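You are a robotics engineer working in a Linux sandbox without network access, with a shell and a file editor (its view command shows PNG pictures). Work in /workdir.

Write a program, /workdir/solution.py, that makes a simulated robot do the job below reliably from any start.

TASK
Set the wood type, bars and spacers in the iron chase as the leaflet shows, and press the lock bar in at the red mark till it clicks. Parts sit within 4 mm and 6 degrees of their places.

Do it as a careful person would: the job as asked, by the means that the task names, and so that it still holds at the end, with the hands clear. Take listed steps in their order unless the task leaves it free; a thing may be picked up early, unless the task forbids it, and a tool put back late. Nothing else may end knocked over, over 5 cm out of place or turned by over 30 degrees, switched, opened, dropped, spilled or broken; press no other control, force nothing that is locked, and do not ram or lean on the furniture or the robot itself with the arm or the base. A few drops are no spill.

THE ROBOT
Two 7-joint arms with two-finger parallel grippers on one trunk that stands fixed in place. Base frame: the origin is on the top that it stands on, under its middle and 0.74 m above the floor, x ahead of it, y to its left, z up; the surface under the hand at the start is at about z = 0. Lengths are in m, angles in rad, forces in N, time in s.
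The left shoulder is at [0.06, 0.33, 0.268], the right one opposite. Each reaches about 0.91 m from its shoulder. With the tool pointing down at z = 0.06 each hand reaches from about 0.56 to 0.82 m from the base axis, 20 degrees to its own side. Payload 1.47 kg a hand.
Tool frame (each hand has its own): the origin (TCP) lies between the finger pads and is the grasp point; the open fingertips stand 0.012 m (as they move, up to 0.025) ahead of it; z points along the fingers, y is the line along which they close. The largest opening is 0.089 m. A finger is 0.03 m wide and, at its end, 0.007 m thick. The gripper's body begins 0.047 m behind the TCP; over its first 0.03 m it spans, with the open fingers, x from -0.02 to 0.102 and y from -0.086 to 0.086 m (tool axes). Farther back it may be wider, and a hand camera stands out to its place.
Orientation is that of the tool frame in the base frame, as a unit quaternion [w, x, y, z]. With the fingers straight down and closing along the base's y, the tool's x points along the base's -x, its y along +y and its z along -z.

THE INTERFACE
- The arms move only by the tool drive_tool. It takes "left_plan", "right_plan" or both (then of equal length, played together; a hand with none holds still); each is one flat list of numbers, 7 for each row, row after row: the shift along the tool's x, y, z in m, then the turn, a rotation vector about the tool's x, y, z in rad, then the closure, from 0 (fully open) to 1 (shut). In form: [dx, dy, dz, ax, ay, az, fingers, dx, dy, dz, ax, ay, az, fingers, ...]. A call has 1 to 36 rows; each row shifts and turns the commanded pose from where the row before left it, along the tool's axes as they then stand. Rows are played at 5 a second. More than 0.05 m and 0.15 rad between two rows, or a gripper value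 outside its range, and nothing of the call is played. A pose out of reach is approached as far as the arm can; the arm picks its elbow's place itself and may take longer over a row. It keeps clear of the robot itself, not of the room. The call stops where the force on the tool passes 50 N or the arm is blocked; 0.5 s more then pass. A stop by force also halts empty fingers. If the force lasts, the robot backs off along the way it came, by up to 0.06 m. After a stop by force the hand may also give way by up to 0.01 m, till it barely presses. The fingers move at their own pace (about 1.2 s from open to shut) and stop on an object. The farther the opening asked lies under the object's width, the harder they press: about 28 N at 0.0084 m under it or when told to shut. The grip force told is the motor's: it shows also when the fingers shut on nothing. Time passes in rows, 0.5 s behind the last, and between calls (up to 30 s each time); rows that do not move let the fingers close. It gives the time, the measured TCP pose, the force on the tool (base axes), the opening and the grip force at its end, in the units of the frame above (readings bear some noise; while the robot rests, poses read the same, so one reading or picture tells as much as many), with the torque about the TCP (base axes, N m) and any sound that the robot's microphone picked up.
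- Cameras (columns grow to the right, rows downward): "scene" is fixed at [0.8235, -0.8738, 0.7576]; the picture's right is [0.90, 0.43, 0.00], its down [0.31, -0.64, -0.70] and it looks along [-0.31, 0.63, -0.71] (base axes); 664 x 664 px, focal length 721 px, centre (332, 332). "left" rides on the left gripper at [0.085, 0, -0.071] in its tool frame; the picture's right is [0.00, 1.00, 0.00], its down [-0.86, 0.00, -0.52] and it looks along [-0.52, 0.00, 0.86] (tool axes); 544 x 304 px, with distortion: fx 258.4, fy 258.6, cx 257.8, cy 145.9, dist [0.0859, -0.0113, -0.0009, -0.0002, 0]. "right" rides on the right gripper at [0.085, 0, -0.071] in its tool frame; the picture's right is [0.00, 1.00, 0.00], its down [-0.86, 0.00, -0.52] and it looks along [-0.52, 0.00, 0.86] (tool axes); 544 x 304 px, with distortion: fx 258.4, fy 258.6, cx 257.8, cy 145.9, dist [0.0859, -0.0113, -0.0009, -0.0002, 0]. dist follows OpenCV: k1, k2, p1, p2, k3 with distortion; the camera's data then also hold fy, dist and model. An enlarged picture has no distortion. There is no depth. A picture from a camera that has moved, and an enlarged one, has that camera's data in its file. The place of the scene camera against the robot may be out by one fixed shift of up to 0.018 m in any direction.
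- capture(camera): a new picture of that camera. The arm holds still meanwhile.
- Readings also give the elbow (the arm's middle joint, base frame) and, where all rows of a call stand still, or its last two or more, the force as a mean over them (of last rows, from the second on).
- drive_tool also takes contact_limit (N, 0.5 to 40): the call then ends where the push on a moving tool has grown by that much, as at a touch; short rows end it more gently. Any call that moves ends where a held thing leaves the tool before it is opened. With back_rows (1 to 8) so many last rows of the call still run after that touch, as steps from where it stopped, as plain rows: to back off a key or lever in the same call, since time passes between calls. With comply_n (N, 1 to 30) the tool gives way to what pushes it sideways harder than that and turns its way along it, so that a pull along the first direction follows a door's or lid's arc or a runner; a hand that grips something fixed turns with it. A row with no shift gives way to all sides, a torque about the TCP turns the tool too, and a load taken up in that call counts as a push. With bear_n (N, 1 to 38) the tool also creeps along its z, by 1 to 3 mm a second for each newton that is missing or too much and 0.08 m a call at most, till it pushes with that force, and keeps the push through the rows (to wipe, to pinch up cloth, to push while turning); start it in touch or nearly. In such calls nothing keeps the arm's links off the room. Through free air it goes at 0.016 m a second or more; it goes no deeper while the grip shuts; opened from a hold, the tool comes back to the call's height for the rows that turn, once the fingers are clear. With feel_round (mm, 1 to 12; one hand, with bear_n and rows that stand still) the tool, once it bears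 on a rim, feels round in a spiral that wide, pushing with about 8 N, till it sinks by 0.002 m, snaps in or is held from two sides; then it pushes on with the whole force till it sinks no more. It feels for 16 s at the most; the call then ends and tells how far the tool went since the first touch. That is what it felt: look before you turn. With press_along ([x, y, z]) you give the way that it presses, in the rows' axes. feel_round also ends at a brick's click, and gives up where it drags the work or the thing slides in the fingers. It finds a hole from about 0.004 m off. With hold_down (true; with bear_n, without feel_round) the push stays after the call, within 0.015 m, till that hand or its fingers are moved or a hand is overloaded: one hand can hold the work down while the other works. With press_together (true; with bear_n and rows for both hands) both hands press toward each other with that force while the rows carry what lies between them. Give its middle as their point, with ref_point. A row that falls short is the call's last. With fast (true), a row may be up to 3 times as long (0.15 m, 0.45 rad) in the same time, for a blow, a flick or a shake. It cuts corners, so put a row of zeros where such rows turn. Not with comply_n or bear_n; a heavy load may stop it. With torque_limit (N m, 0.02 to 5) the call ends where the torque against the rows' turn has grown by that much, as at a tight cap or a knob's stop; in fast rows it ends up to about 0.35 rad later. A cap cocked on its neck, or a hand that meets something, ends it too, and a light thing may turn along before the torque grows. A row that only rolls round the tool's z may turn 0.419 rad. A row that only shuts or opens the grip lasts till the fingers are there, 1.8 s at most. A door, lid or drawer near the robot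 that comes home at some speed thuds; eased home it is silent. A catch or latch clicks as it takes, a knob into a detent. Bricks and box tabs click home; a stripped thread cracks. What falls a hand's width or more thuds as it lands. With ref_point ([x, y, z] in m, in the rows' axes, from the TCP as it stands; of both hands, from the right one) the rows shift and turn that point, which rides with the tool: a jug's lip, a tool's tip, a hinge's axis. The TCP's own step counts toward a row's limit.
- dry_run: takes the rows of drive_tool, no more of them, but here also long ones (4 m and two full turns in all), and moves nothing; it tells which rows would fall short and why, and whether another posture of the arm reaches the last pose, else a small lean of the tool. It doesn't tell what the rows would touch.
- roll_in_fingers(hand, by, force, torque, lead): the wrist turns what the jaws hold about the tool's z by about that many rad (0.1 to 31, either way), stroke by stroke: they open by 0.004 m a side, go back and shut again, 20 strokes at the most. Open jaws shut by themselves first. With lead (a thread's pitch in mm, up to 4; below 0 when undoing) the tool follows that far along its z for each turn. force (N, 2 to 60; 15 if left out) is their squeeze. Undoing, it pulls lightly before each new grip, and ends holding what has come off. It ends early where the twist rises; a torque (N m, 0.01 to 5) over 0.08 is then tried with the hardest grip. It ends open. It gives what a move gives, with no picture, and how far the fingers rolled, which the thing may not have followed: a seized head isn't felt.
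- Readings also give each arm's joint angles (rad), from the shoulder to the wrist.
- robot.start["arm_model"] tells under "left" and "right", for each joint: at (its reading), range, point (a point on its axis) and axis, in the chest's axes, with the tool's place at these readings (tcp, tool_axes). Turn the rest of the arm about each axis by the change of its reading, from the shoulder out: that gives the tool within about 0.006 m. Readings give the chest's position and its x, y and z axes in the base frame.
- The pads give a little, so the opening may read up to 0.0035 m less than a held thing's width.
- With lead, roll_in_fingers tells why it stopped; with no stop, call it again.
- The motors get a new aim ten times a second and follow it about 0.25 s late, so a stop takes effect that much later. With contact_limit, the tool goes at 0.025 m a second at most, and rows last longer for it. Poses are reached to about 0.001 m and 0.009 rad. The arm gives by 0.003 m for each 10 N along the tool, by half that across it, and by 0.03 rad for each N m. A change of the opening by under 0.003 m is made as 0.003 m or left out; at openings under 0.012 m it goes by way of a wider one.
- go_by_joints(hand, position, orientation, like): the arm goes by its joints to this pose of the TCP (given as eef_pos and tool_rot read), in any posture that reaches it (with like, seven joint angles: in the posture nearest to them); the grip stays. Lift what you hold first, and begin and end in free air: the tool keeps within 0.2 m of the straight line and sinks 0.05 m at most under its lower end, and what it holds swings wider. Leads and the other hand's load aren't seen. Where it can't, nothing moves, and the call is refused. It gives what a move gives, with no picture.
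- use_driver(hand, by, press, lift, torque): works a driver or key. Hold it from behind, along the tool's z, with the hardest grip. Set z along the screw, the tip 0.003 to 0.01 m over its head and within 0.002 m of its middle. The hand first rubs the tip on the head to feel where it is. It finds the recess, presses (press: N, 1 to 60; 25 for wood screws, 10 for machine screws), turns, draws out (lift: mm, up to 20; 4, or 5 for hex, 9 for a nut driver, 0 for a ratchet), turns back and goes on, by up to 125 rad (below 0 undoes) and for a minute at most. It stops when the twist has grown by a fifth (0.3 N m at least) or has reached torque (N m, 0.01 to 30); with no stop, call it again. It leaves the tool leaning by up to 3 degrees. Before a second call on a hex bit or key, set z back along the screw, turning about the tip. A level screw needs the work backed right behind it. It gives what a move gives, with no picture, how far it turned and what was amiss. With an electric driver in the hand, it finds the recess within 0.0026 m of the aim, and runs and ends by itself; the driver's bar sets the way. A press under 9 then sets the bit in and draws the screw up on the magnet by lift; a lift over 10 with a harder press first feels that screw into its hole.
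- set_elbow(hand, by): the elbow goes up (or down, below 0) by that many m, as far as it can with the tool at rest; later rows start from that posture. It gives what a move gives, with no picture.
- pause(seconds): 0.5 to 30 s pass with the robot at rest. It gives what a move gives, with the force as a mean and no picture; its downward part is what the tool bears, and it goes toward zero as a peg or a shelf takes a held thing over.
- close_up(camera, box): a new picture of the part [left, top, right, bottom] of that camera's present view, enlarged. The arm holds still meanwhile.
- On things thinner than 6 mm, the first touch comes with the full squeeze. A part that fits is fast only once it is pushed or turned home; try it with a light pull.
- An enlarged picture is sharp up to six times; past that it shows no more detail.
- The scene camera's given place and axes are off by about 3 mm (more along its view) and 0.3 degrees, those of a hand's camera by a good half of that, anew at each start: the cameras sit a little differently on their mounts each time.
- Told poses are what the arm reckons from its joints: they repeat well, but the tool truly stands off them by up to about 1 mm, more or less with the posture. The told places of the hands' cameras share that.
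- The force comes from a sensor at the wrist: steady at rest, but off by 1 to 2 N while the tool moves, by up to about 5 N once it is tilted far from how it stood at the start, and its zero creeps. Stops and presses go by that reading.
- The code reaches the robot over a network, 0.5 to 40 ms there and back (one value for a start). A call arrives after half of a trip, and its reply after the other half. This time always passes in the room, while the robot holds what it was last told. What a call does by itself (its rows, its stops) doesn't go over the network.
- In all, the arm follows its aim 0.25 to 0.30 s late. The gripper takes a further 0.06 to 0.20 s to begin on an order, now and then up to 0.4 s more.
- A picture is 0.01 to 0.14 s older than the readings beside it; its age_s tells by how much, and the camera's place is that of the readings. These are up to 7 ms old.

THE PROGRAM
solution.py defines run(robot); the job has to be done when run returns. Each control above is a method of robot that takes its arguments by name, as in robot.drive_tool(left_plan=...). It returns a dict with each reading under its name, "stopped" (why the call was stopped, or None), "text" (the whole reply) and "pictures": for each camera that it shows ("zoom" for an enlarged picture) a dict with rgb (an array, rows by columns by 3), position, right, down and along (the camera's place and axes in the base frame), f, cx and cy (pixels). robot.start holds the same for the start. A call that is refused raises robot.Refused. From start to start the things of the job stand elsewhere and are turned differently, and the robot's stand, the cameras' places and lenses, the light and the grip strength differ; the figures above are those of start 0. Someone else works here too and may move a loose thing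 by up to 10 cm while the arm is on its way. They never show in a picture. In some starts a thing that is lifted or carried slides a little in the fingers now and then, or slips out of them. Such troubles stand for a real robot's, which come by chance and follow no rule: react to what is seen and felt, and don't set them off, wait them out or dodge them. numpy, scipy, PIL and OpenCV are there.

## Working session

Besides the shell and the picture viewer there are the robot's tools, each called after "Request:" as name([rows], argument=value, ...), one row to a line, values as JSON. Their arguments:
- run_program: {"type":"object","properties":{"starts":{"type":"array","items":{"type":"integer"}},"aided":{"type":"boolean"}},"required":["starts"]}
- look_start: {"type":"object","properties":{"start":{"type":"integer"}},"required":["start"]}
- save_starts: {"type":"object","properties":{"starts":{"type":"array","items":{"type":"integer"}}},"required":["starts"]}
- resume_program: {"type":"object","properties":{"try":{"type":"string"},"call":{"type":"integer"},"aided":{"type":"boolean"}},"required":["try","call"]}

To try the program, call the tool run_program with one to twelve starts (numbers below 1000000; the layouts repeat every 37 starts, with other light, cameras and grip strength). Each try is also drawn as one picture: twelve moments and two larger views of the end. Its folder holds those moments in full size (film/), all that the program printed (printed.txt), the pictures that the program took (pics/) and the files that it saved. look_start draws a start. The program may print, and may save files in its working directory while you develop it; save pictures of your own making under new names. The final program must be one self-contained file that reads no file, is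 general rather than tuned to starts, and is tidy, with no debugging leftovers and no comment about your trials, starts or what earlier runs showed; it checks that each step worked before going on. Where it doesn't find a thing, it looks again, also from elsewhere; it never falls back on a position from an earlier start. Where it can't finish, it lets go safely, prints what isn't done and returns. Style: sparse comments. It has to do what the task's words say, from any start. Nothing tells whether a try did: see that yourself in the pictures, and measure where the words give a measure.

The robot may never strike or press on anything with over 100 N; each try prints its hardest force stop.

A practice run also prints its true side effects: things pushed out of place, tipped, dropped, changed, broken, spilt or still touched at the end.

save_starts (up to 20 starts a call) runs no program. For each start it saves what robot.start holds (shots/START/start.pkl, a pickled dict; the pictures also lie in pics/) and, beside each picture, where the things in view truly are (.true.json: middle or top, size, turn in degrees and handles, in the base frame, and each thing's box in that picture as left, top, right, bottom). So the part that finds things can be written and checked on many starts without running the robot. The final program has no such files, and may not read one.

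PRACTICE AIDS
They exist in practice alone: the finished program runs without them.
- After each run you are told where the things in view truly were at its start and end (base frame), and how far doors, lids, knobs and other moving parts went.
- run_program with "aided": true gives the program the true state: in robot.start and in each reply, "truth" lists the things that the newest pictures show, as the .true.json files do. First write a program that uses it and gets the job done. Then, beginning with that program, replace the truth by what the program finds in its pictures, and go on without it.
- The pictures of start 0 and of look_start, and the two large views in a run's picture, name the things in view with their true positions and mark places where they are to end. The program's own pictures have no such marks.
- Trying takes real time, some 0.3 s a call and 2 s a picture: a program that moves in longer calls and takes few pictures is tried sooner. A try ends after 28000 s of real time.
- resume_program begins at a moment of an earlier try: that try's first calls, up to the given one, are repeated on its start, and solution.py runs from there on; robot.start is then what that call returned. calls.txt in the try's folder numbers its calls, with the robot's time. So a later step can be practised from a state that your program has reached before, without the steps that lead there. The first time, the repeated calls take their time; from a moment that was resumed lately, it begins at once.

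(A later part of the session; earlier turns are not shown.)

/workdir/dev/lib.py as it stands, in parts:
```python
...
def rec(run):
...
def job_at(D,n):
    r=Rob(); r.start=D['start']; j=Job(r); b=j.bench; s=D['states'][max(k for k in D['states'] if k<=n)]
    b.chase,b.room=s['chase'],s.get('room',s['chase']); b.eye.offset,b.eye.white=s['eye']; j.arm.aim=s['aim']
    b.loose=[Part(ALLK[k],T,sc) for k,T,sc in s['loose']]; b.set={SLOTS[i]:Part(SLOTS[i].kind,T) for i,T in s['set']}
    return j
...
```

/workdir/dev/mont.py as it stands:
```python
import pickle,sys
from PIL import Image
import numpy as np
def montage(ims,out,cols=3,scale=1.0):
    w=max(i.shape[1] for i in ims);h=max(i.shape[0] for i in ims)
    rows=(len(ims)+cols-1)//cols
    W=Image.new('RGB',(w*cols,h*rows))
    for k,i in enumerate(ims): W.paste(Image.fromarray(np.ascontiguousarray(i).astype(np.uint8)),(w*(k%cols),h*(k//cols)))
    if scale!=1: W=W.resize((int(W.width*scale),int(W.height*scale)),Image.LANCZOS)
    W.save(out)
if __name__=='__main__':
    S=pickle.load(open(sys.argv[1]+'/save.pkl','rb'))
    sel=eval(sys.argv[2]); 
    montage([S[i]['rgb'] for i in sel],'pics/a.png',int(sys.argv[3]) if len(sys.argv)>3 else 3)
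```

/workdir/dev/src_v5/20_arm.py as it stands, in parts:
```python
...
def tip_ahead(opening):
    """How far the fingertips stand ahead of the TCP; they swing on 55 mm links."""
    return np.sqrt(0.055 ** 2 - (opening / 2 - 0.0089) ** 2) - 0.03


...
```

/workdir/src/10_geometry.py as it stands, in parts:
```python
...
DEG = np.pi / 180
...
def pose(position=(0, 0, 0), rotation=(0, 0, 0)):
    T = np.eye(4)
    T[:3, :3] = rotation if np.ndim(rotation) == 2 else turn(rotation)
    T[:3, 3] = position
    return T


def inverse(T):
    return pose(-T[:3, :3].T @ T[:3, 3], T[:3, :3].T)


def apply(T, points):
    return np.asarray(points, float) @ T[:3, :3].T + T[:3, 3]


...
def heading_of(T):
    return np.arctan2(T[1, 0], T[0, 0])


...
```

```bash
cd /workdir; cat src/60_bench.py src/70_grips.py; ls runs | tail -20; nproc
```

```text
# ---------------------------------------------------------------- the workplace

# What stands round the chase, in the frame that the chase has at first.
TABLE = box([-900, -900, -60], [900, 900, -14])
BOARD = box([-390, -122, -14], [390, 152, -5])
LEAFLET = moved(pose([0, 0.168, -0.014], [-37 * DEG, 0, 0]), [box([-130, 0, 0], [334, 150, 290])])
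PAINTS = box([-900, 290, -14], [900, 900, 220])
ROOM = [TABLE, BOARD, PAINTS, *LEAFLET]
OVER_LOOSE_PARTS = box([-900, -900, -14], [900, 900, 19])
FLOOR, OVER_CHASE = box([-75, -81, -5], [75, 81, 0]), box([-85, -91, 0], [85, 91, 80])

STAGES = [(x, y) for y in (-0.185, -0.245) for x in (0.15, 0.05, 0.25, -0.05)]
SIGHT = CAMERA_MOUNT[:3, :3] @ unit(np.array([0, -0.12, 1]))


def corners_of(boxes, grow=0.0):
    return np.vstack([apply(T, CORNERS * (half + grow)) for T, half in boxes])


class Bench:
    """Moves the hand about, takes its pictures and keeps what they tell of the things on the table."""

    def __init__(self, robot):
        self.robot, self.arm, self.eye = robot, Arm(robot, "right"), Eye()
        self.lens = robot.start["pictures"]["right"]
        self.room, self.chase, self.loose, self.set, self.held = None, None, [], {}, None
        self.misses, self.surveyed = [], False

    @property
    def fixed(self):
        return [] if self.room is None else moved(self.room, ROOM) + moved(self.chase, [FLOOR, *WALLS])

    @property
    def scenery(self):
        """The fixed solids by what they are made of."""
        return {"plain": moved(self.room, [TABLE, PAINTS, *LEAFLET]), "pale": moved(self.room, [BOARD]),
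                "iron": moved(self.chase, [FLOOR, *WALLS]), "amber": moved(self.chase, BRASS)}

    def solids(self, but=None):
        return self.fixed + solids_of(part for part in [*self.loose, *self.set.values()] if part is not but)

    def near_chase(self, point, margin):
        return np.all(np.abs(apply(inverse(self.chase), point)[:2]) < CHASE_BODY[1][:2] + margin)

    def in_chase(self, part):
        return clearance(part.solids, moved(self.chase, [OVER_CHASE])) < 0

    def on_forme(self, part):
        """Whether a loose part lies on set ones."""
        return any(part.place[2] > other.place[2] + 8 * MM and clearance(part.solids, other.solids) < 4 * MM
                   for other in self.set.values())

    def travel(self, goal, exact=True):
        """Takes the hand over all that may lie about, no higher than it must, to a pose in free air."""
        arm = self.arm
        solids = self.solids() + ([] if self.room is None else moved(self.room, [OVER_LOOSE_PARTS]))
        body = hand_boxes(max(arm.opening, arm.asked)) + (self.held.solids if self.held else [])
        for rise in (0, 0.01, 0.02, 0.035, 0.06, 0.1, 0.15, 0.22):
            top = max(arm.aim[2, 3], goal[2, 3]) + rise
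            up, over = (shifted(T, (top - T[2, 3]) * UP) for T in (arm.aim, goal))
            if all(clearance(moved(T, body), solids) > 5 * MM for T in arm.way(up, over, 0.015, True)):
                break
        rising = arm.way(arm.aim, up, 0.03) + [up] if top > arm.aim[2, 3] + MM else []
        sinking = [over] + arm.way(over, goal, 0.03) if top > goal[2, 3] + MM else []
        if arm.play(rising + arm.way(up, over, 0.03, True) + sinking + [goal]):
            raise Trouble("the hand was stopped on its way")
        if exact:
            arm.arrive(goal)

    def shoot(self, points=None, masked=True):
        """An enlarged picture that holds the points, or the whole view."""
        lens = self.lens
        size = np.array(lens["rgb"].shape[1::-1])
        low, high = np.zeros(2), size
        if points is not None:
            seen = apply(inverse(self.arm.measured @ CAMERA_MOUNT @ self.eye.offset), points)
            rays = seen[:, :2] / np.maximum(seen[:, 2:], 0.01)
            bulge = 1 + lens["dist"][0] * np.minimum(np.sum(rays ** 2, 1, keepdims=True), 1.5)
            pixels = [lens["cx"], lens["cy"]] + lens["f"] * rays * bulge
            low, high = np.clip(pixels.min(0), 0, size - 50), np.clip(pixels.max(0), 50, size)
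        reply = self.robot.close_up(camera="right", box=[int(x) for x in (*low, *high)])
        return Picture(reply["pictures"]["zoom"], self.eye, self.arm.measured[:3, 3], self.arm.opening, masked)

    def viewpoints(self, target, distance, heading, lean=0.0, sides=(0,)):
        """Tool poses, turned and leaning as near to the wish as may be, from which the camera sees the target."""
        solids = self.solids()
        options = product(np.arange(-180, 180, 20) * DEG, np.array([0, 15, 30, 42, -15, -30]) * DEG)
        for spin, tilt in sorted(options, key=lambda x: abs(x[0]) + 5 * abs(x[1] - lean)):
            R = pointing_down(heading + spin, tilt)
            eye = target - distance * R @ SIGHT
            poses = [pose(eye + R @ (side * distance * Y_AXIS - CAMERA_MOUNT[:3, 3]), R) for side in sides]
            if all(self.arm.posture(T) is not None and clearance(moved(T, hand_boxes(OPEN)), solids) > 0.02 for T in poses):
                return poses
        return []

    def views(self, poses, points=None):
        pictures = []
        self.arm.asked = OPEN
        for T in sorted(poses, key=lambda T: apart(T, self.arm.aim)[0]):
            self.travel(T, exact=False)
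            if T[2, 3] > 0.12 and not pictures:
                self.arm.straighten()
            pictures.append(self.shoot(points))
        return pictures

    def two_views(self, target, distance, heading, lean, points=None):
        return self.views(self.viewpoints(target, distance, heading, lean, (0.27, -0.27)), points)

    def nearer(self, heading):
        """The heading or its opposite, whichever is nearer to the tool's."""
        return heading + np.pi * (abs(wrap(heading - heading_of(self.arm.aim))) > np.pi / 2)

    def spot_chase(self):
        for x, y in ((0.47, 0.0), (0.42, 0.2), (0.42, -0.2), (0.3, 0.0)) * 2:
            middle = np.r_[self.arm.shoulder[:2] + (x, y), 0.027]
            for picture in self.views(self.viewpoints(middle, 0.5, self.arm.azimuth(middle), 15 * DEG)):
                self.eye.balance(picture)
                ground = Ground(picture, middle, 0.5, lambda points: True, 2.5 * CELL)
                layers = [ground.layer("iron"), ground.layer("red")]
                for _, _, top in ground.search(["chase"], 5, layers, ground.layer("iron", 0.06) > 0.12, 0.65):
                    yield shifted(top, -RIM * UP)

    def find_chase(self):
        """Finds the chase, and learns from it and from the fingertips how the camera sits."""
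        for guess in self.spot_chase():
            self.room = self.chase = guess
            of_chase, heading = [], heading_of(guess)
            for spin, distance in ((0, 0.24), (0, 0.16), (90, 0.3), (180, 0.24), (-75, 0.32)):
                poses = self.viewpoints(apply(guess, RIM * UP), distance, heading + spin * DEG)
                of_chase += self.views(poses, corners_of(moved(guess, [CHASE_BODY]), 12 * MM))
            for T in self.viewpoints(apply(guess, [0, -0.25, 0]), 0.22, heading - 90 * DEG):
                self.travel(T)
            tips = [apply(self.arm.measured, [0, side * OPEN / 2, tip_ahead(OPEN)]) for side in (-1, 1)]
            of_fingers = [self.shoot(tip + CORNERS * 20 * MM, masked=False) for tip in tips]
            self.room = self.chase = calibrate(self.eye, guess, of_chase, of_fingers)
            if support(CHASE, self.chase, of_chase)[0] > 0.55 and self.feel_floor():
                return
            self.room, self.eye.offset = None, np.eye(4)
        raise Trouble("the chase was not found")

    def feel_floor(self):
        """Touches the floor of the empty chase, and corrects its height and the camera's by that."""
        arm = self.arm
        arm.fingers(0)
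        touch = pose(self.chase[:3, 3] + tip_ahead(0) * UP, pointing_down(heading_of(self.chase)))
        self.travel(shifted(touch, 0.025 * UP))
        felt = (not arm.creep(shifted(touch, 4 * MM * UP))) and arm.creep(shifted(touch, -4 * MM * UP), 0.7 * MM, 3.0)
        error = arm.measured[2, 3] - touch[2, 3]
        arm.line(shifted(touch, 0.03 * UP))
        if felt:
            self.room = self.chase = shifted(self.chase, error * UP)
            self.eye.offset = shifted(self.eye.offset, -error * CAMERA_MOUNT[2, :3])
        return felt

    def move_chase(self, T):
        for part in self.set.values():
            part.T = T @ inverse(self.chase) @ part.T
        self.chase = T

    def shows_chase(self, pictures, T, others=()):
        return support(CHASE, T, pictures, solids_of(self.set.values()) + list(others), 1.5)[0] > 0.45

    def follow_chase(self, pictures):
        """Fits the chase anew; tells whether it is where it was thought to be, or nearly."""
        T = fit(CHASE, self.chase, pictures, (2, 1.5, 1, 0.8, 0.6), solids_of(self.set.values()), FLAT)
        found = self.shows_chase(pictures, T)
        if found:
            self.move_chase(T)
        return found

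    def view_chase(self, margin=5 * MM):
        return self.two_views(apply(self.chase, RIM * UP), 0.22, self.nearer(heading_of(self.chase)), 30 * DEG,
                              corners_of(moved(self.chase, [CHASE_BODY]), margin))

    def find_chase_again(self):
        for guess in self.spot_chase():
            self.move_chase(shifted(guess, (self.room[2, 3] - guess[2, 3]) * UP))
            pictures = self.view_chase(15 * MM)
            self.move_chase(fit(CHASE_OUTSIDE, self.chase, pictures, (12, 9, 6, 5, 4, 3, 2), held=FLAT))
            if self.follow_chase(pictures):
                return pictures
        raise Trouble("the chase was not found again")

    def wanting(self, least):
        """How many of each kind are neither set nor seen this well."""
        have = [*self.set.values(), *(part for part in self.loose if part.score >= least)]
        return Counter(slot.kind for slot in SLOTS) - Counter(part.kind for part in have)

    def misses_at(self, place):
        return sum(np.linalg.norm(place - miss) < 0.015 for miss in self.misses)

    def note(self, part, sure):
        """Takes a part that was seen into the list of loose ones."""
        rivals = [other for other in self.loose if clearance(part.solids, other.solids) < -4 * MM]
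        misled = part.score < 0.8 and self.misses_at(part.place) > 1
        if not misled and (sure or not rivals):
            self.loose = [other for other in self.loose if other not in rivals] + [part]

    def look(self, target, headings, distance=0.22, lean=15 * DEG, expected=None):
        """Looks at a place from several sides and renews what is known of the loose parts at its height."""
        pictures = [picture for heading in headings for picture in self.two_views(target, distance, heading, lean)]
        middle = np.r_[target[:2], max(self.chase[2, 3] + 15 * MM, target[2] + 8 * MM)]

        def in_view(part):
            corners = corners_of(part.solids)
            return (pictures and corners[:, 2].max() > middle[2] - 15 * MM
                    and all(picture.shows(corners).mean() > 0.7 for picture in pictures))

        def wanted(points):
            return (apply(inverse(self.room), points)[..., 1] < 0.18) & (np.abs(points - middle).max(-1) < distance)

        def echo(part):
            """A set bar may seem to be another one, nearer to the camera."""
            ray = unit(part.place - pictures[0].origin)
            return part.kind.long and any(other.kind is part.kind and np.linalg.norm(np.cross(other.place - part.place, ray)) < 0.012
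                                          for other in self.set.values())

        self.loose = [part for part in self.loose if not in_view(part)]
        fixed = self.fixed + solids_of(self.set.values())
        for part in find_parts(pictures, middle, distance, fixed, wanted):
            if not echo(part):
                self.note(part, in_view(part))
        if expected and pictures and expected.kind in self.wanting(0.62):
            part = resting(settle(expected.kind, expected.T, pictures, self.solids()), pictures[0], pictures, fixed, self.solids())
            if part and part.score > 0.62:
                self.note(part, False)
        for kind in [kind for kind in self.wanting(0.62) if self.surveyed and not kind.long][:2]:
            known = [*self.set.values(), *(part for part in self.loose if part.score >= 0.62)]
            if part := hunt(kind, pictures, self.scenery, known, wanted):
                self.note(part, all(clearance(part.solids, other.solids) > -4 * MM for other in known))
        # Of a kind that is seen more often than it is needed, the doubtful ones are dropped.
        self.loose = [part for part in self.loose if part.kind in self.wanting(part.score + 1e-9)
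                      or part.score > 0.7 and part.kind.name != "spacer"]
        return pictures

    def look_round(self, place, spin=0.0):
        self.look(place, [self.nearer(heading_of(self.room) + spin)], 0.29)

    def look_closely(self, part):
        """Looks at a loose part anew; at one that has tumbled or was missed before, from four sides."""
        heading, lean, misses = self.nearer(heading_of(part.T)), 15 * DEG, self.misses_at(part.place)
        if part.kind.letter and abs(part.T[2, 2]) < 0.7:
            heading, lean = np.arctan2(part.T[1, 2], part.T[0, 2]), -15 * DEG
        spins = [0] if part.flat and not part.toppled and not misses else [45 * misses - 90, 45 * misses]
        self.loose.remove(part)
        return self.look(part.place, heading + np.array(spins) * DEG, lean=lean, expected=part)

# ---------------------------------------------------------------- grips

HOVER = 0.04
LEANS = np.array([0, 15, -15, 30, -30, 36, -36, 44, -44, 54, -54]) * DEG
SKEWS = np.array([0, 15, -15, 30, -30, 45, -45]) * DEG
TIPPED = [turn(side * 35 * DEG * X_AXIS) @ UP for side in (-1, 1)]
MARGINS = np.array([2.2, 4, 7, 11, 15]) * MM
PAD = np.array(list(product(np.arange(-13, 14, 2), [0], -np.arange(2, 30, 2)))) * MM


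class Grip:
    """A tool pose in a part's frame, with the width that the fingers hold; they may come at the part askew."""

    def __init__(self, tip, x, z, width, skew=(0, 0, 0)):
        self.T = pose(tip - tip_ahead(width) * z, np.column_stack([x, np.cross(z, x), z]))
        self.width, self.approach = width, pose(rotation=skew) @ self.T


def backed(T, distance):
    return T @ pose([0, 0, -distance])


def setting_grip(kind, depth, side):
    """From above across the row, with the fingers clear of the side that goes against the neighbour."""
    along = 0 if kind.long else FINGER_HALF_WIDTH + 1.5 * MM - kind.half[0]
    return Grip(np.array([along, 0, kind.half[2] - depth]), side * X_AXIS, -UP, 2 * kind.solids[-1][1][1])


def rough_grips(part):
    """Grips for a part however it lies, as (cost, grip)."""
    (body, half), up = part.kind.shape.solids[0], part.T[2, :3]
    upright = np.eye(3)[np.abs(up).argmax()]
    if part.kind.long and upright[1]:
        down = -np.sign(up[1]) * Y_AXIS
        for side in (1, -1):
            yield 0, Grip((3.7 * MM - part.kind.solids[-1][1][1]) * down, side * X_AXIS, down, part.kind.size[2])
    for across, width in zip((X_AXIS, Y_AXIS), 2 * half):
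        if abs(across @ up) > 0.45 or width > 0.06:
            continue
        down = unit(across * (across @ up) - up)
        aside, bottom = np.cross(across, down), np.abs(down) @ half
        reach = np.abs(aside) @ half
        for lean, along, margin in product(LEANS, np.linspace(-0.8, 0.8, 9) * reach, MARGINS):
            z = turn(across * lean) @ down
            tip = body[:3, 3] + along * aside + (bottom - margin - FINGER_HALF_WIDTH * abs(np.sin(lean))) * down
            pad = tip - body[:3, 3] + PAD @ np.array([np.cross(across, z), across, z])
            touching = pad[np.all(np.abs(pad) < half, 1)]
            if len(touching) < 10:
                continue
            cost = abs(lean) / 0.5 + 30 / len(touching) + np.linalg.norm(touching.mean(0)) / 0.02
            central = not part.kind.long and len(touching) > 35 and abs(touching.mean(0) @ aside) < 5 * MM
            for side, skew in product((1, -1), SKEWS if central else SKEWS[:1]):
                yield cost + abs(skew) / 0.15, Grip(tip, side * np.cross(across, z), z, width, skew * upright)


def best_opening(bench, part, tool, width):
    """The opening that leaves the fingers most room on their way in, or None if there is too little."""
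    if any(bench.arm.posture(T) is None for T in (tool, backed(tool, HOVER))):
        return None
    others = near(part.place, bench.solids(but=part), 0.2)
    if clearance(moved(tool, hand_boxes(width)), others) < 1.5 * MM:
        return None
    rooms = {}
    for opening in width + np.array([18, 26, 13, 9, 6]) * MM:
        hand = [solid for back in (0, HOVER / 2) for solid in moved(backed(tool, back), hand_boxes(opening))]
        rooms[opening] = min(clearance(hand, others), clearance(hand, part.solids) - MM)
        if rooms[opening] > 4 * MM:
            return opening
    opening = max(rooms, key=rooms.get)
    return opening if rooms[opening] > 1.5 * MM else None


def ways_out(bench, part):
    """Level shifts along a part's sides that would give the fingers more room at it, the best first."""
    bottom, length = corners_of(part.solids)[:, 2].min(), part.T[:3, part.kind.half.argmax()]
    others = [solid for solid in near(part.place, bench.solids(but=part), 0.2)
              if corners_of([solid])[:, 2].max() > bottom + 3 * MM]
    holds = part.place + np.outer([-0.055, 0, 0.055], length) * part.kind.long

    def crowding(way):
        blocked = sum(max(-clearance(moved(pose(t * way), part.solids), others), 0) for t in (0.3, 0.6, 1))
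        tight = min(sum(np.exp(-distance_to(hold + way, solid) / 0.012) for solid in others) for hold in holds)
        remote = np.linalg.norm(part.place + way - apply(bench.room, [*STAGES[0], 0]))
        return blocked / 0.005 + tight + 0.5 * remote + 0.3 * np.linalg.norm(way)

    headings = np.arctan2(length[1], length[0]) + np.arange(4) * np.pi / 2
    ways = [turn(heading * UP)[:, 0] * distance for heading in headings for distance in (0.012, 0.025, 0.04, 0.06)]
    return sorted((way for way in ways if crowding(way) < crowding(0 * way)), key=crowding)


def pushing_pose(bench, part, way):
    """Where the shut fingers find room behind a part to push it that way, or None."""
    corners, solids = corners_of(part.solids), near(part.place, bench.solids(but=part), 0.25)
    heading, behind = np.arctan2(way[1], way[0]), np.max((part.place - corners) @ unit(way)) + 2 * MM
    for tips in np.linspace(corners[:, 2].min() + 4 * MM, corners[:, 2].max() - 2.3 * MM, 10):
        flat = FINGER_THICK if tips + FINGER_STEP < corners[:, 2].max() else FINGER_THIN
        for spin, half in ((90, flat), (-90, flat), (0, FINGER_HALF_WIDTH), (180, FINGER_HALF_WIDTH)):
            place = np.r_[part.place[:2], tips + tip_ahead(0)] - (behind + half) * unit(way)
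            start = pose(place, pointing_down(heading + spin * DEG))
            if all(clearance(moved(T, hand_boxes(0)), solids) > MM and bench.arm.posture(T) is not None
                   for T in (start, shifted(start, way / 2), shifted(start, way))):
                return start
    return None
027_start46
027_start49
027_start53
028_start39
028_start42
028_start45
028_start48
028_start50
028_start53
029_start37
029_start39
029_start54
029_start55
030_start54
031_start38
031_start40
031_start44
031_start47
031_start51
031_start52
2
```

```bash
cd /workdir; cat dev/q3.py; cat dev/ev.sh; ls runs/031_start44; sed -n 1,3p runs/031_start44/calls.txt; awk 'NR>=1000 && NR<=1020' runs/031_start44/calls.txt | cut -c1-260; grep -n -E "^#?(99[0-9]|10[0-2][0-9]) " runs/031_start44/log.txt | cut -c1-240 | head -50
```

```text
from lib import *
for run,a,b in (('028_start42',749,755),('028_start42',782,788),('028_start42',816,822),('029_start55',856,862)):
    R,P,S,D=rec(run); j=job_at(D,a); C=j.bench.chase; g=setting_grip(LOCK.kind,grip_depth(LOCK),1)
    print(run,'bar14',j.error(SLOTS[14],j.bench.set[SLOTS[14]].T)[:2]*1e3,'depth',grip_depth(LOCK))
    for n in range(a,b+1):
        name,k,r=R[n]
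        if name!='drive_tool': continue
        T=pose(r['right_eef_pos'],Rotation.from_quat(np.roll(r['right_tool_rot'],-1)).as_matrix())
        L=inverse(C@LOCK.T)@T@inverse(g.T); v=turn_of(L if L[0,0]>0 else L@HALF_TURN)/DEG
        print('  ',n,np.round(L[:3,3]*1e3,1),np.round(v,1),'touch' if r['stopped'] else '     ',np.round(np.array(r['right_contact_force'])@C[:3,:3],1))
#!/bin/bash
# events of runs: ev.sh PREFIX [width]
for d in /workdir/runs/$1*; do echo "== $(basename $d) $(grep real $d/log.txt)"; grep -hE 'CHAOS [dt]|TROUBLE|STRAY|hunt|dragged|Trace|HOPELESS|left the tool|REFUSED' $d/log.txt | sed 's/inspect \([0-9/]*\).*STRAY/\1 STRAY/; s/TRUE-EST//; s/  */ /g' | cut -c1-${2:-110}; done
calls.txt
film
film.png
log.txt
pics
printed.txt
rec.pkl
solution.py
1 4.1 s drive_tool
2 11.1 s drive_tool
3 11.1 s close_up
1000 1818.0 s drive_tool
1001 1820.4 s drive_tool
1002 1820.4 s close_up
1003 1821.2 s drive_tool
1004 1823.1 s drive_tool
1005 1825.1 s drive_tool
1006 1826.0 s drive_tool
1007 1827.2 s drive_tool
1008 1828.1 s drive_tool
1009 1829.4 s drive_tool
1010 1830.6 s drive_tool
1011 1832.2 s drive_tool
1012 1834.5 s drive_tool
1013 1835.7 s drive_tool
1014 1838.2 s drive_tool
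1015 1839.8 s go_by_joints
1016 1839.8 s close_up
1017 1841.5 s drive_tool
1018 1841.6 s close_up
1019 1843.7 s drive_tool
1020 1846.4 s drive_tool
277:#994 t=1808 SLOT 14 bar(171,-12,4 t0 0.84) loose 2 TRUE-EST [-0.9  1.7  0.4] yaw 0 tilt 0
```

```bash
cd /workdir; cat dev/hook.py; cat dev/build.py; ls dev
```

```text
# ================= dev hook
import pickle, traceback, time, base64
np.set_printoptions(precision=1, suppress=True, linewidth=220)
LOG = open('log.txt', 'w'); REC = []; JOB = [None]; STATES = {}; LOOKS = []
def log(*a): print(*a, file=LOG, flush=True)
class Spy:
    def __init__(s, robot): s.r = robot; s.start = robot.start; s.Refused = robot.Refused; s.n = 0; s.truth = None
    def __getattr__(s, name):
        def call(**k):
            try: r = getattr(s.r, name)(**k)
            except s.Refused as e: log('      REFUSED', name, str(e)[:200]); s.n += 1; REC.append((name, k, {})); raise
            s.n += 1
            REC.append((name, k, r))
            if name == 'close_up': s.truth = r.get('truth')
            else:
                extra = ' '.join('%s=%s' % (x[:4], v) for x, v in k.items() if 'plan' not in x and x not in ('position', 'orientation', 'like', 'hand'))
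                snd = [l for l in r['text'].split('\n') if 'heard' in l.lower()]
                if r.get('stopped') or snd or name != 'drive_tool' or 'bear_n' in k: log('      #%d' % s.n, name[:5], extra, (r.get('stopped') or '').split(';')[0].replace('(right hand): the force on the tool changed by as much as was asked', 'touch').replace('stopped in ', ''), snd or '', r.get('right_contact_force'))
            return r
        return call
def rel(T, C):
    L = inverse(C) @ T
    return '%s %s' % (L[:3, 3] * 1e3, turn_of(L) / DEG)
def wrapm(cls, name, after=None, before=None):
    f = getattr(cls, name)
    def g(self, *a, **k):
        if before: before(self, *a, **k)
        try: r = f(self, *a, **k)
        except Trouble as e:
            if not getattr(e, 'seen', 0): log('   #%d %s TROUBLE %s' % (JOB[0].robot.n, name, e))
            e.seen = 1; raise
        except Exception as e:
            if not getattr(e, 'seen', 0): log(traceback.format_exc()[-600:] if not isinstance(e, Hopeless) else 'HOPELESS %s' % e, 'Trace')
            e.seen = 1; raise
        if after: after(self, r, *a, **k)
        return r
    setattr(cls, name, g)
def N(): return '#%d' % JOB[0].robot.n
def parts_text(b, parts): return ' '.join('%s(%.0f,%.0f,%.0f t%.0f %.2f)' % (p.kind.name, *(apply(inverse(b.room), p.place) * 1e3), tilt_of(p.T) / DEG, p.score) for p in parts)
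def true_of(part):
    T = [t for t in JOB[0].robot.truth or [] if t['name'].endswith({'lock': 'lock bar', 'bar': 'furniture bar', 'block': ''}.get(part.kind.name, ' ' + part.kind.name.lower()))]
    if not T: return ''
    t = min(T, key=lambda t: np.linalg.norm(t['centre'] - part.place))
    return 'TRUE-EST %s yaw %.0f tilt %s' % (JOB[0].bench.chase[:3, :3].T @ (t['centre'] - part.place) * 1e3, wrap(2 * (t['yaw'] * DEG - heading_of(part.T))) / 2 / DEG, t.get('tilt'))
def a_chase(b, r): log(N(), 'chase', b.chase[:3, 3] * 1e3, '%.2f' % (heading_of(b.chase) / DEG), 'eye', b.eye.offset[:3, 3] * 1e3, turn_of(b.eye.offset) / DEG)
wrapm(Bench, 'find_chase', a_chase); wrapm(Bench, 'find_chase_again', a_chase)
def a_look(b, pics, target, headings, distance=0.22, lean=0, expected=None):
    LOOKS.append(dict(n=JOB[0].robot.n, count=len(pics), target=target, distance=distance, chase=b.chase, room=b.room, set=[(SLOTS.index(s), p.T) for s, p in b.set.items()]))
wrapm(Bench, 'look', a_look)
wrapm(Bench, 'look_round', lambda b, r, place, spin=0: log(N(), 'round', apply(inverse(b.room), place) * 1e3, len(b.loose), parts_text(b, b.loose) if JOB[0].tries else ''))
def a_follow(b, r, P):
    sc = support(CHASE, b.chase, P, solids_of(b.set.values()))
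    if not r or sc[0] < 0.7 or apart(b.chase, b.room)[0] > 1.5 * MM: log('  ', N(), 'follow', r, rel(b.chase, b.room), '%.2f %d' % sc)
wrapm(Bench, 'follow_chase', a_follow)
_hunt = hunt
def hunt(kind, *a):
    t = time.time(); r = _hunt(kind, *a)
    if r: log('  ', N(), 'hunt', kind.name, '%.1fs' % (time.time() - t), parts_text(JOB[0].bench, [r]), true_of(r))
    return r
wrapm(Job, 'put_down', lambda j, r, stage: log('  ', N(), 'staged', rel(stage, j.bench.room)))
wrapm(Job, 'work', before=lambda j: log(N(), 'survey', len(j.bench.loose), parts_text(j.bench, j.bench.loose)))
wrapm(Job, 'seek', lambda j, r, slot: log(N(), 't=%.0f' % j.arm.reply['clock'], 'SLOT', SLOTS.index(slot), parts_text(j.bench, [r[0]]), 'loose', len(j.bench.loose), true_of(r[0])))
def a_pick(j, r, part, grip, opening, pics): log('  ', N(), 'picked', part.kind.name, 'open %.0f width %.1f read %.1f' % (opening * 1e3, grip.width * 1e3, j.arm.opening * 1e3), 'lean %.0f' % (180 - tilt_of(j.arm.aim) / DEG), true_of(part)); j.hold0 = j.bench.held.T.copy()
wrapm(Job, 'pick', a_pick)
def a_held(j, p):
    h = j.bench.held
    log('  ', N(), 'held', rel(h.T, j.hold0), '%.2f' % h.score, true_of(Part(h.kind, p.tool @ j.hold0)))
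wrapm(Job, 'see_held', a_held)
wrapm(Job, 'touch_top', lambda j, r, part: log('  ', N(), 'touched', part.kind.name, r if r is None else '%.1f' % (r * 1e3), true_of(part)))
wrapm(Job, 'dislodge', lambda j, r, part: log('  ', N(), 'dragged', parts_text(j.bench, [part])))
wrapm(Bench, 'feel_floor', lambda b, r: log(N(), 'floor', r))
wrapm(Job, 'release', lambda j, r: log('  ', N(), 'released', rel(r.T, j.bench.chase @ (next(s for s in SLOTS if s not in j.bench.set).T if j.bench.near_chase(r.place, 0) else np.eye(4)))))
wrapm(Job, 'push', lambda j, r, slot, toward, beyond=0: log('  ', N(), 'pushed' if r else 'nopush', SLOTS.index(slot), ['back', 'left', 'front', 'right'][int(round(toward / np.pi * 2))], j.error(slot, j.bench.set[slot].T)[:2] * 1e3, 'opening %.0f' % (j.arm.opening * 1e3)))
def a_inspect(j, r):
    b = j.bench; L = list(b.set.items()); full = len(L) == 16 or len(L) != j.before
    E = {s: j.error(s, p.T) for s, p in L}
    log('  ', N(), 'inspect %d/%d' % (len(L), j.before), ' '.join('%s(%.1f,%.1f,%.1f|%.2f)' % (p.kind.name[:2], *(E[s][:2] * 1e3), E[s][3] / DEG, p.score) for s, p in L if full or s is L[-1][0] or p.score < .65 or np.hypot(*E[s][:2]) > 2.5 * MM or abs(E[s][3]) > 2.5 * DEG), true_of(L[-1][1]) if L else '', ('STRAY ' + parts_text(b, b.loose[len(L) - j.before:])) if len(L) != j.before else '')
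wrapm(Job, 'inspect', a_inspect, lambda j: setattr(j, 'before', len(j.bench.set)))
def kkey(k): return k.name if k.name != 'block' else 'block' + BLOCKS[k].name
ALLK = {**KINDS, **{'block'+n:KINDS[n] for n in 'OEI'}}
def save(j):
    b = j.bench
    STATES[j.robot.n] = dict(chase=b.chase, room=b.room, loose=[(kkey(p.kind), p.T, p.score) for p in b.loose], set=[(SLOTS.index(s), p.T) for s, p in b.set.items()], eye=(b.eye.offset, b.eye.white), aim=j.arm.aim, asked=j.arm.asked)
wrapm(Job, 'step', before=save)
for _n in ('lower', 'put_down', 'move_aside', 'press', 'fill', 'leave'): wrapm(Job, _n)
wrapm(Job, 'recover', lambda j, r: log(N(), 'recovered'))
_init = Job.__init__
def _i(self, robot):
    JOB[0] = self; _init(self, robot)
    if RESUME:
        s, b = RESUME['state'], self.bench
        b.chase, b.room = s['chase'], s.get('room', s['chase']); b.eye.offset, b.eye.white = s['eye']; self.arm.aim, self.arm.asked = s['aim'], s['asked']
        b.loose = [Part(ALLK[n], T, sc) for n, T, sc in s['loose']]; b.set = {SLOTS[i]: Part(SLOTS[i].kind, T) for i, T in s['set']}
        b.surveyed = True; self.park_other_hand = b.find_chase = lambda: None
        def work():
            del b.look_round
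            if 'meddle' in globals(): meddle(self)
            Job.work(self)
        b.look_round = lambda *a: None; self.work = work
Job.__init__ = _i
_run = run
def run(robot):
    spy = Spy(robot); t = time.time()
    if RESUME: spy.start = {**RESUME['start'], **RESUME['reply']}; spy.n = RESUME['n']
    first = spy.n
    try: _run(spy)
    except Exception: log(traceback.format_exc()); print(traceback.format_exc()[-300:])
    finally:
        log('real %.0f s' % (time.time() - t))
        pickle.dump(dict(start=spy.start, rec=REC, first=first, states=STATES, looks=LOOKS), open('rec.pkl', 'wb'))
#!/usr/bin/env python3
"""build.py [final | chaos DROPS OUTS SEED | RUN CALL [meddle.py]]"""
import sys,glob,pickle,base64,py_compile
s=''.join(open(f).read() for f in sorted(glob.glob('/workdir/src/*.py')))
a=sys.argv[1:]
if a[:1]!=['final']:
    s+=open('/workdir/dev/hook.py').read()
    if a[:1]==['chaos']: s+='RESUME = None\nDROPS, OUTS, SEED = %s\n'%', '.join(a[1:4])+open('/workdir/dev/chaos.py').read()
    elif a:
        run=sorted(glob.glob('/workdir/runs/%s*'%a[0]))[-1]; n=int(a[1]); D=pickle.load(open(run+'/rec.pkl','rb'))
        if isinstance(D,tuple): D=dict(start=D[0],rec=D[1],first=0,states={n:pickle.load(open(run+'/state_%03d.pkl'%n,'rb'))})
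        if n not in D['states']: print(list(D['states'])); sys.exit(1)
        start=dict(D['start']); start['pictures']={'right':{k:(v[...,:1]*0 if k=='rgb' else v) for k,v in start['pictures']['right'].items()}}; start.pop('truth',None)
        moves=[r for _,_,r in D['rec'][:n-D['first']] if 'right_eef_pos' in r]
        reply={k:v for k,v in (moves[-1] if moves else {}).items() if k not in ('pictures','truth','arm_model')}
        import zlib
        blob=base64.b64encode(zlib.compress(pickle.dumps(dict(start=start,reply=reply,n=n,state=D['states'][n])))).decode()
        s+='import zlib\nRESUME = pickle.loads(zlib.decompress(base64.b64decode(%r)))\n'%blob
        if a[2:]: s+=open(a[2]).read()
    else: s+='RESUME = None\n'
open('/workdir/solution.py','w').write(s); py_compile.compile('/workdir/solution.py',doraise=True); print(s.count('\n'),'lines')
b1.py
base0.py
build.py
c1.py
c2.py
c3.py
c4.py
c5.py
cal.pkl
cal2.pkl
cal3.pkl
ch1.py
chaos.py
col.pkl
col.py
d1.py
d2.py
d3.py
d4.py
e1.py
e2.py
e3.py
e4.py
e5.py
e6.py
e7.py
ed.py
ev.sh
f1.py
f2.py
f3.py
f4.py
fit0.pkl
fit0.py
fits.pkl
g1.py
g2.py
g3.py
g5.py
h1.py
h2.py
h3.py
h4.py
hook.py
k1.py
k2.py
k3.pkl
k3.py
k4.py
k5.py
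k6.py
l1.py
l2.py
l3.py
leaf.py
lib.py
m1.py
m2.py
med_lock.py
med_roll.py
mont.py
n1.pkl
n1.py
n2.py
n3.py
n4.py
n5.pkl
n5.py
n6.py
n7.py
n8.py
n9.py
o.png
o1.png
o2.png
o3.png
p1.py
q1.py
q2.py
q3.py
r1.py
rect1.py
s1.py
s2.py
show.py
show2.py
src_v1
src_v2
src_v3
src_v4
src_v5
t1.py
t2.py
t3.py
t4.py
t5.py
t6.py
t7.py
t8.py
t9.py
v1.py
x1.py
x2.py
```

```bash
cd /workdir/dev; cat lib.py | head -60; sed -n 275,300p ../runs/031_start44/log.txt | cut -c1-220
cat > q4.py <<'E'
from lib import *
import sys
run,a,b=sys.argv[1],int(sys.argv[2]),int(sys.argv[3])
R,P,S,D=rec(run); j=job_at(D,max(n for n in D['states'] if n<=a)); C=j.bench.chase
for n in range(a,b+1):
    name,k,r=R[n]
    if name!='drive_tool': print(n,name); continue
    T=pose(r['right_eef_pos'],Rotation.from_quat(np.roll(r['right_tool_rot'],-1)).as_matrix())
    L=inverse(C)@T; op=r['right_grip_width']
    tip=apply(L,[0,0,tip_ahead(op)])
    print(n,'rows',len(k['right_plan'])//7,'tip',np.round(tip*1e3,1),'head %.0f'%(heading_of(L)/DEG),'open %.1f'%(op*1e3),(r['stopped'] or '')[:70],np.round(np.array(r['right_contact_force'])@C[:3,:3],1),np.round(np.array(r['right_torque'])@C[:3,:3],2))
E
OMP_NUM_THREADS=1 python3 q4.py 031_start44 1001 1014
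```

```text
import sys,glob,pickle,time,json; sys.path.insert(0,'/workdir/dev')
from mont import montage
for _f in sorted(glob.glob('/workdir/src/*.py')): exec(compile(open(_f).read(),_f,'exec'))
np.set_printoptions(precision=2,suppress=True,linewidth=200)
RUNS=sorted(glob.glob('/workdir/runs/00[89]_start*'),key=lambda r:int(r.split('start')[1]))
def undist(d):
    if 'dist' not in d: return d
    K=np.array([[d['f'],0,d['cx']-.5],[0,d['fy'],d['cy']-.5],[0,0,1]]); K2=K.copy(); K2[1,1]=d['f']
    e=dict(d); e['rgb']=cv2.undistort(d['rgb'],K,np.array(d['dist']),None,K2); return e
def load(run,eye):
    D=pickle.load(open(run+'/save.pkl','rb')); P=[]
    for d in D['pics']:
        p=Picture(undist(d),eye,d['tool'][:3,3],d['opening']); p.tag=d['tag']; P.append(p)
    return D,P
def dots(im,px,col,s=1):
    for u in px:
        if np.all(np.abs(u)<5000): cv2.circle(im,(int((u[0]+.5)*s*16-8),int((u[1]+.5)*s*16-8)),10,col,-1,cv2.LINE_AA,4)
def big(p,s=1): return cv2.resize(p.rgb,None,fx=s,fy=s,interpolation=cv2.INTER_CUBIC).copy()
def kind_of(t):
    n=t['name']
    return KINDS[n[-1].upper()] if 'letter' in n else KINDS['spacer'] if 'spacer' in n else KINDS['lock'] if 'lock' in n else KINDS['bar'] if 'bar' in n else None
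def truth_pose(t): return pose(t['centre'],[0,0,t['yaw']*DEG])
def draw(im,p,shape,T,col=(0,255,0),s=1,others=()):
    X,g,o,w=edges_seen(p,shape,T,0.001,others)
    if len(X): dots(im,p.pixels(X),col,s)
def rundir(r): return (glob.glob('/workdir/runs/%s'%r) or sorted(glob.glob('/workdir/runs/%s*'%r)))[-1]
def rec(run):
    run=rundir(run); D=pickle.load(open(run+'/rec.pkl','rb')); eye=Eye()
    if isinstance(D,tuple): D=dict(start=D[0],rec=D[1],first=0,looks=[],states={int(f[-7:-4]):pickle.load(open(f,'rb')) for f in sorted(glob.glob(run+'/state_*.pkl'))})
    S=D['states']; R=dict(enumerate(D['rec'],D['first']+1))
    if S: eye.offset,eye.white=S[min(S)]['eye']
    P={}; op=D['start']['right_grip_width']; tcp=np.array(D['start']['right_eef_pos'])
    for i,(n,k,r) in R.items():
        if 'right_grip_width' in r: op=r['right_grip_width']; tcp=np.array(r['right_eef_pos'])
        if n=='close_up' and k['camera']=='right' and r: P[i]=Picture(r['pictures']['zoom'],eye,tcp,op); P[i].truth=r.get('truth')
    return R,P,S,D
class Rob: pass
def kkey(k): return k.name if k.name != 'block' else 'block' + BLOCKS[k].name
ALLK = {**KINDS, **{'block'+n:KINDS[n] for n in 'OEI'}}
def job_at(D,n):
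    r=Rob(); r.start=D['start']; j=Job(r); b=j.bench; s=D['states'][max(k for k in D['states'] if k<=n)]
    b.chase,b.room=s['chase'],s.get('room',s['chase']); b.eye.offset,b.eye.white=s['eye']; j.arm.aim=s['aim']
    b.loose=[Part(ALLK[k],T,sc) for k,T,sc in s['loose']]; b.set={SLOTS[i]:Part(SLOTS[i].kind,T) for i,T in s['set']}
    return j
def show(ims,cols=2,name='o'):
    h=max(i.shape[0] for i in ims); w=max(i.shape[1] for i in ims); rows=-(-len(ims)//cols); out=np.zeros((rows*h,cols*w,3),np.uint8)
    for k,i in enumerate(ims): out[k//cols*h:k//cols*h+i.shape[0],k%cols*w:k%cols*w+i.shape[1]]=i
    cv2.imwrite('/workdir/dev/%s.png'%name,out[...,::-1])
def wire(im,p,boxes,col,s=1):
    for T,h in boxes:
        c=p.pixels(apply(T,CORNERS*h))
        for i in range(8):
            for b in (1,2,4):
                if i&b==0: cv2.line(im,tuple(((c[i]+.5)*s*16-8).astype(int)),tuple(((c[i|b]+.5)*s*16-8).astype(int)),col,1,cv2.LINE_AA,4)
   #978 pushed 13 back [-1.8  1.6] opening 0
   #982 inspect 14/14 ba(-0.1,0.9,0.0|0.46) S(-1.5,0.9,-0.1|0.87) TRUE-EST [-0.6 -0.   0.2] yaw 0 tilt 0 
#994 t=1808 SLOT 14 bar(171,-12,4 t0 0.84) loose 2 TRUE-EST [-0.9  1.7  0.4] yaw 0 tilt 0
   #1000 picked bar open 34 width 16.0 read 15.9 lean 0 TRUE-EST [-0.1  1.5  0.4] yaw 0 tilt 0
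   #1002 held [0. 0. 0.] [0. 0. 0.] 0.86 TRUE-EST [-0.5  0.5 -0. ] yaw 0 tilt 0
      #1005 drive cont=3.0 row 6 touch  [-0.8, 0.1, 2.1]
   #1009 released [  0.  -10.5   5.1] [ 0.   0.  -0.1]
      #1012 drive cont=4.0 row 8 (right hand): the force on the tool passed its limit at 50 N (the readings are from after the stop)  [-1.4, 0.6, 1.9]
   #1013 pushed 14 back [  0.  -10.5] opening 33
      #1015 go_by    [-2.2, 0.8, 2.9]
   #1018 inspect 15/15 ba(-0.1,0.9,0.0|0.47) ba(1.0,-10.8,0.0|0.58) TRUE-EST [-1.2  0.9  0.2] yaw 0 tilt 0 
   #1024 pushed 14 back [1.  1.2] opening 33
   #1028 inspect 15/15 ba(-0.1,0.9,0.0|0.50) ba(0.5,1.6,0.1|0.92) TRUE-EST [-1.4  0.5  0.2] yaw 0 tilt 0 
#1036 t=1868 SLOT 15 lock(226,-127,5 t9 0.84) loose 1 TRUE-EST [-0.3  0.8 -0.1] yaw -0 tilt 7
   #1042 picked lock open 38 width 12.0 read 11.9 lean 8 TRUE-EST [-0.3  0.8  0. ] yaw -0 tilt 7
   #1044 held [0. 0. 0.] [0. 0. 0.] 0.78 TRUE-EST [-0.3  0.1 -0.1] yaw 0 tilt 2
      #1049 drive cont=3.0 row 6 touch  [-0.6, 0.0, 1.3]
   #1053 released [0.3 0.8 2.5] [0.  0.  0.1]
   #1057 inspect 16/16 ba(-0.3,0.6,0.1|0.95) sp(-0.9,0.8,0.0|0.98) N(-1.2,0.4,0.1|0.94) E(-1.5,1.0,0.1|0.94) sp(0.6,0.8,0.2|0.97) P(-1.5,0.7,0.0|0.91) O(-0.3,0.8,-1.2|0.87) ba(-0.1,0.9,0.0|0.48) O(-0.2,1.0,-0.3|0.96) I(-
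      #1060 drive cont=3.0 row 24 touch  [-1.7, 0.7, 2.7]
   #1060 touched lock -0.4 TRUE-EST [-0.7  0.2 -1. ] yaw 0 tilt 0
      #1061 drive bear=10   [-3.2, 0.9, 9.2]
      #1062 drive bear=18   [-7.7, 1.5, 18.9]
      #1063 drive bear=25  ['heard: snap'] [-12.1, 1.6, 25.2]
      #1066 go_by    [-1.8, 0.9, 3.3]
   #1069 inspect 16/16 ba(-0.2,0.6,0.1|0.94) sp(-0.8,0.8,-0.0|0.98) N(-1.2,0.5,0.2|0.95) E(-1.4,1.1,0.1|0.93) sp(0.6,0.9,0.1|0.98) P(-1.5,0.9,-0.2|0.94) O(-0.3,0.9,-1.6|0.89) ba(-0.1,0.9,0.0|0.57) O(-0.2,1.1,-0.1|0.95) I
1001 rows 9 tip [  2.5 -64.2  40.1] head 0 open 15.9  [-1.3 -0.5  1.5] [ 0.09 -0.18  0.01]
1002 close_up
1003 rows 1 tip [  2.8 -62.4  36.8] head 0 open 15.9  [-1.3 -0.6  1.7] [ 0.11 -0.2   0.02]
1004 rows 7 tip [  1.2 -62.6  23.8] head 0 open 15.9  [-1.3 -0.5  1.7] [ 0.09 -0.19  0.01]
1005 rows 6 tip [ -0.9 -62.4  24.2] head 0 open 15.9 stopped in row 6 (right hand): the force on the tool changed by as muc [-0.6 -0.5  2.1] [ 0.1  -0.18  0.01]
1006 rows 2 tip [  0.  -62.2  21.1] head -0 open 15.9  [-1.3 -0.6  1.8] [ 0.1  -0.2   0.01]
1007 rows 3 tip [  0.  -62.1  16. ] head -0 open 15.9  [-1.3 -0.6  1.7] [ 0.11 -0.19  0.01]
1008 rows 1 tip [  0.1 -62.   15.8] head -0 open 20.0  [-1.4 -0.6  1.9] [ 0.09 -0.2   0.01]
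1009 rows 4 tip [  0.3 -62.1  41.2] head -0 open 20.0  [-1.3 -0.5  1.7] [ 0.09 -0.2  -0.01]
1010 rows 1 tip [  0.3 -62.1  41.6] head -0 open 32.7  [-1.3 -0.6  1.7] [ 0.1  -0.18 -0.  ]
1011 rows 5 tip [ -0.2 -95.3  31. ] head 0 open 32.7  [-1.6 -0.5  1.9] [ 0.08 -0.23 -0.01]
1012 rows 8 tip [ -0.5 -95.3   9.2] head -0 open 32.7 stopped in row 8 (right hand): the force on the tool passed its limit  [-1.4 -0.6  1.9] [ 0.09 -0.21  0.01]
1013 rows 3 tip [ -1.2 -95.5  39.8] head 0 open 32.7  [-1.4 -0.6  1.7] [ 0.09 -0.21 -0.01]
1014 rows 10 tip [-54.6 -59.4 118. ] head 0 open 88.8  [-1.9 -0.9  3. ] [ 0.13 -0.03  0.08]
```

```bash
cd /workdir/dev; cat > q5.py <<'E'
from lib import *
import sys
R,P,S,D=rec('031_start44')
print(R[1012][2]['text'][:900]); print(np.round(np.array(R[1012][1]['right_plan']).reshape(-1,7)*1e3,1))
print(np.round(np.array(R[1021][1]['right_plan']).reshape(-1,7)*1e3,1)[-3:])
E
OMP_NUM_THREADS=1 python3 q5.py;  OMP_NUM_THREADS=1 python3 q4.py 031_start44 1019 1024; grep -l "passed its limit" ../runs/*/log.txt; grep -h "passed its limit" ../runs/0[23]*/log.txt | cut -c1-120; cat ../runs/031_start44/printed.txt
```

```text
clock: 1834.5
left_eef_pos: [0.3298, 0.3598, 0.4206]
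left_tool_rot: [-0.001, 0.002, 1.0, -0.001]
left_contact_force: [-0.6, 0.6, 1.3]
left_torque: [-0.09, -0.07, -0.01]
left_grip_width: 0.0888
left_finger_force: 0.0
left_joint angles: [0.522, -0.698, -0.354, 2.028, -0.229, 1.777, -2.946]
left_elbow: [-0.0619, 0.4209, 0.5238]
right_eef_pos: [0.4518, -0.3825, 0.048]
right_tool_rot: [0.0, 0.924, -0.384, 0.0]
right_contact_force: [-1.4, 0.6, 1.9]
right_torque: [-0.09, -0.21, 0.01]
right_grip_width: 0.0327
right_finger_force: 0.0
right_joint angles: [-0.536, 0.112, 0.393, 2.52, -0.087, 0.52, 0.717]
right_elbow: [0.14, -0.3539, 0.5538]
right joints allow a turn about the tool's z of: [2.269, -4.538]
chest position: [0.0001, 0.0002, 0.2679]
chest axes: [[1.0, 0.0, 0.0], [0.0, 1.0, 0.0], [0.0, 0.0, 1.0]]
stops so far: 1, the hardest at 50 N
stopped in row 8 (right hand): the force on the tool pa
[[  0.    0.    2.7  -0.    0.    0.  629.2]
 [  0.    0.    2.7  -0.    0.    0.  629.2]
 [  0.    0.    2.7  -0.    0.    0.  629.2]
 [  0.    0.    2.7  -0.    0.    0.  629.2]
 [  0.    0.    2.7  -0.    0.    0.  629.2]
 [  0.    0.    2.7  -0.    0.    0.  629.2]
 [  0.    0.    2.7  -0.    0.    0.  629.2]
 [  0.    0.    2.7  -0.    0.    0.  629.2]]
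[[  0.   -0.    2.7   0.1  -0.   -0.  629.2]
 [  0.   -0.    2.7   0.1  -0.   -0.  629.2]
 [  0.   -0.    2.7   0.1  -0.   -0.  629.2]]
1019 rows 1 tip [-48.3  59.2 106.4] head 0 open 32.7  [-1.9 -0.9  2.9] [ 0.13 -0.04  0.08]
1020 rows 11 tip [  0.8 -96.3  30.5] head -0 open 32.7  [-1.5 -0.6  2.1] [ 0.11 -0.23  0.02]
1021 rows 8 tip [  0.8 -95.9   9.7] head -0 open 32.7  [-1.6 -0.7  2. ] [ 0.13 -0.23 -0.  ]
1022 rows 10 tip [  0.7 -81.9   9.9] head -0 open 32.7  [-1.3 -1.7  3.2] [ 0.13 -0.2  -0.01]
1023 rows 1 tip [  0.6 -83.6   9.7] head -0 open 32.7  [-1.5 -0.6  1.9] [ 0.11 -0.23  0.01]
1024 rows 3 tip [  1.2 -84.4  39.5] head -0 open 32.7  [-1.4 -0.6  1.9] [ 0.1  -0.2   0.01]
../runs/027_start53/log.txt
../runs/031_start44/log.txt
../runs/031_start52/log.txt
      #377 drive  row 15 (right hand): the force on the tool passed its limit at 50 N (the readings are from after the s
      #1012 drive cont=4.0 row 8 (right hand): the force on the tool passed its limit at 50 N (the readings are from aft
      #316 drive  row 1 (right hand): the force on the tool passed its limit at 50 N (the readings are from after the st
The forme is set and the lock bar has clicked.
```

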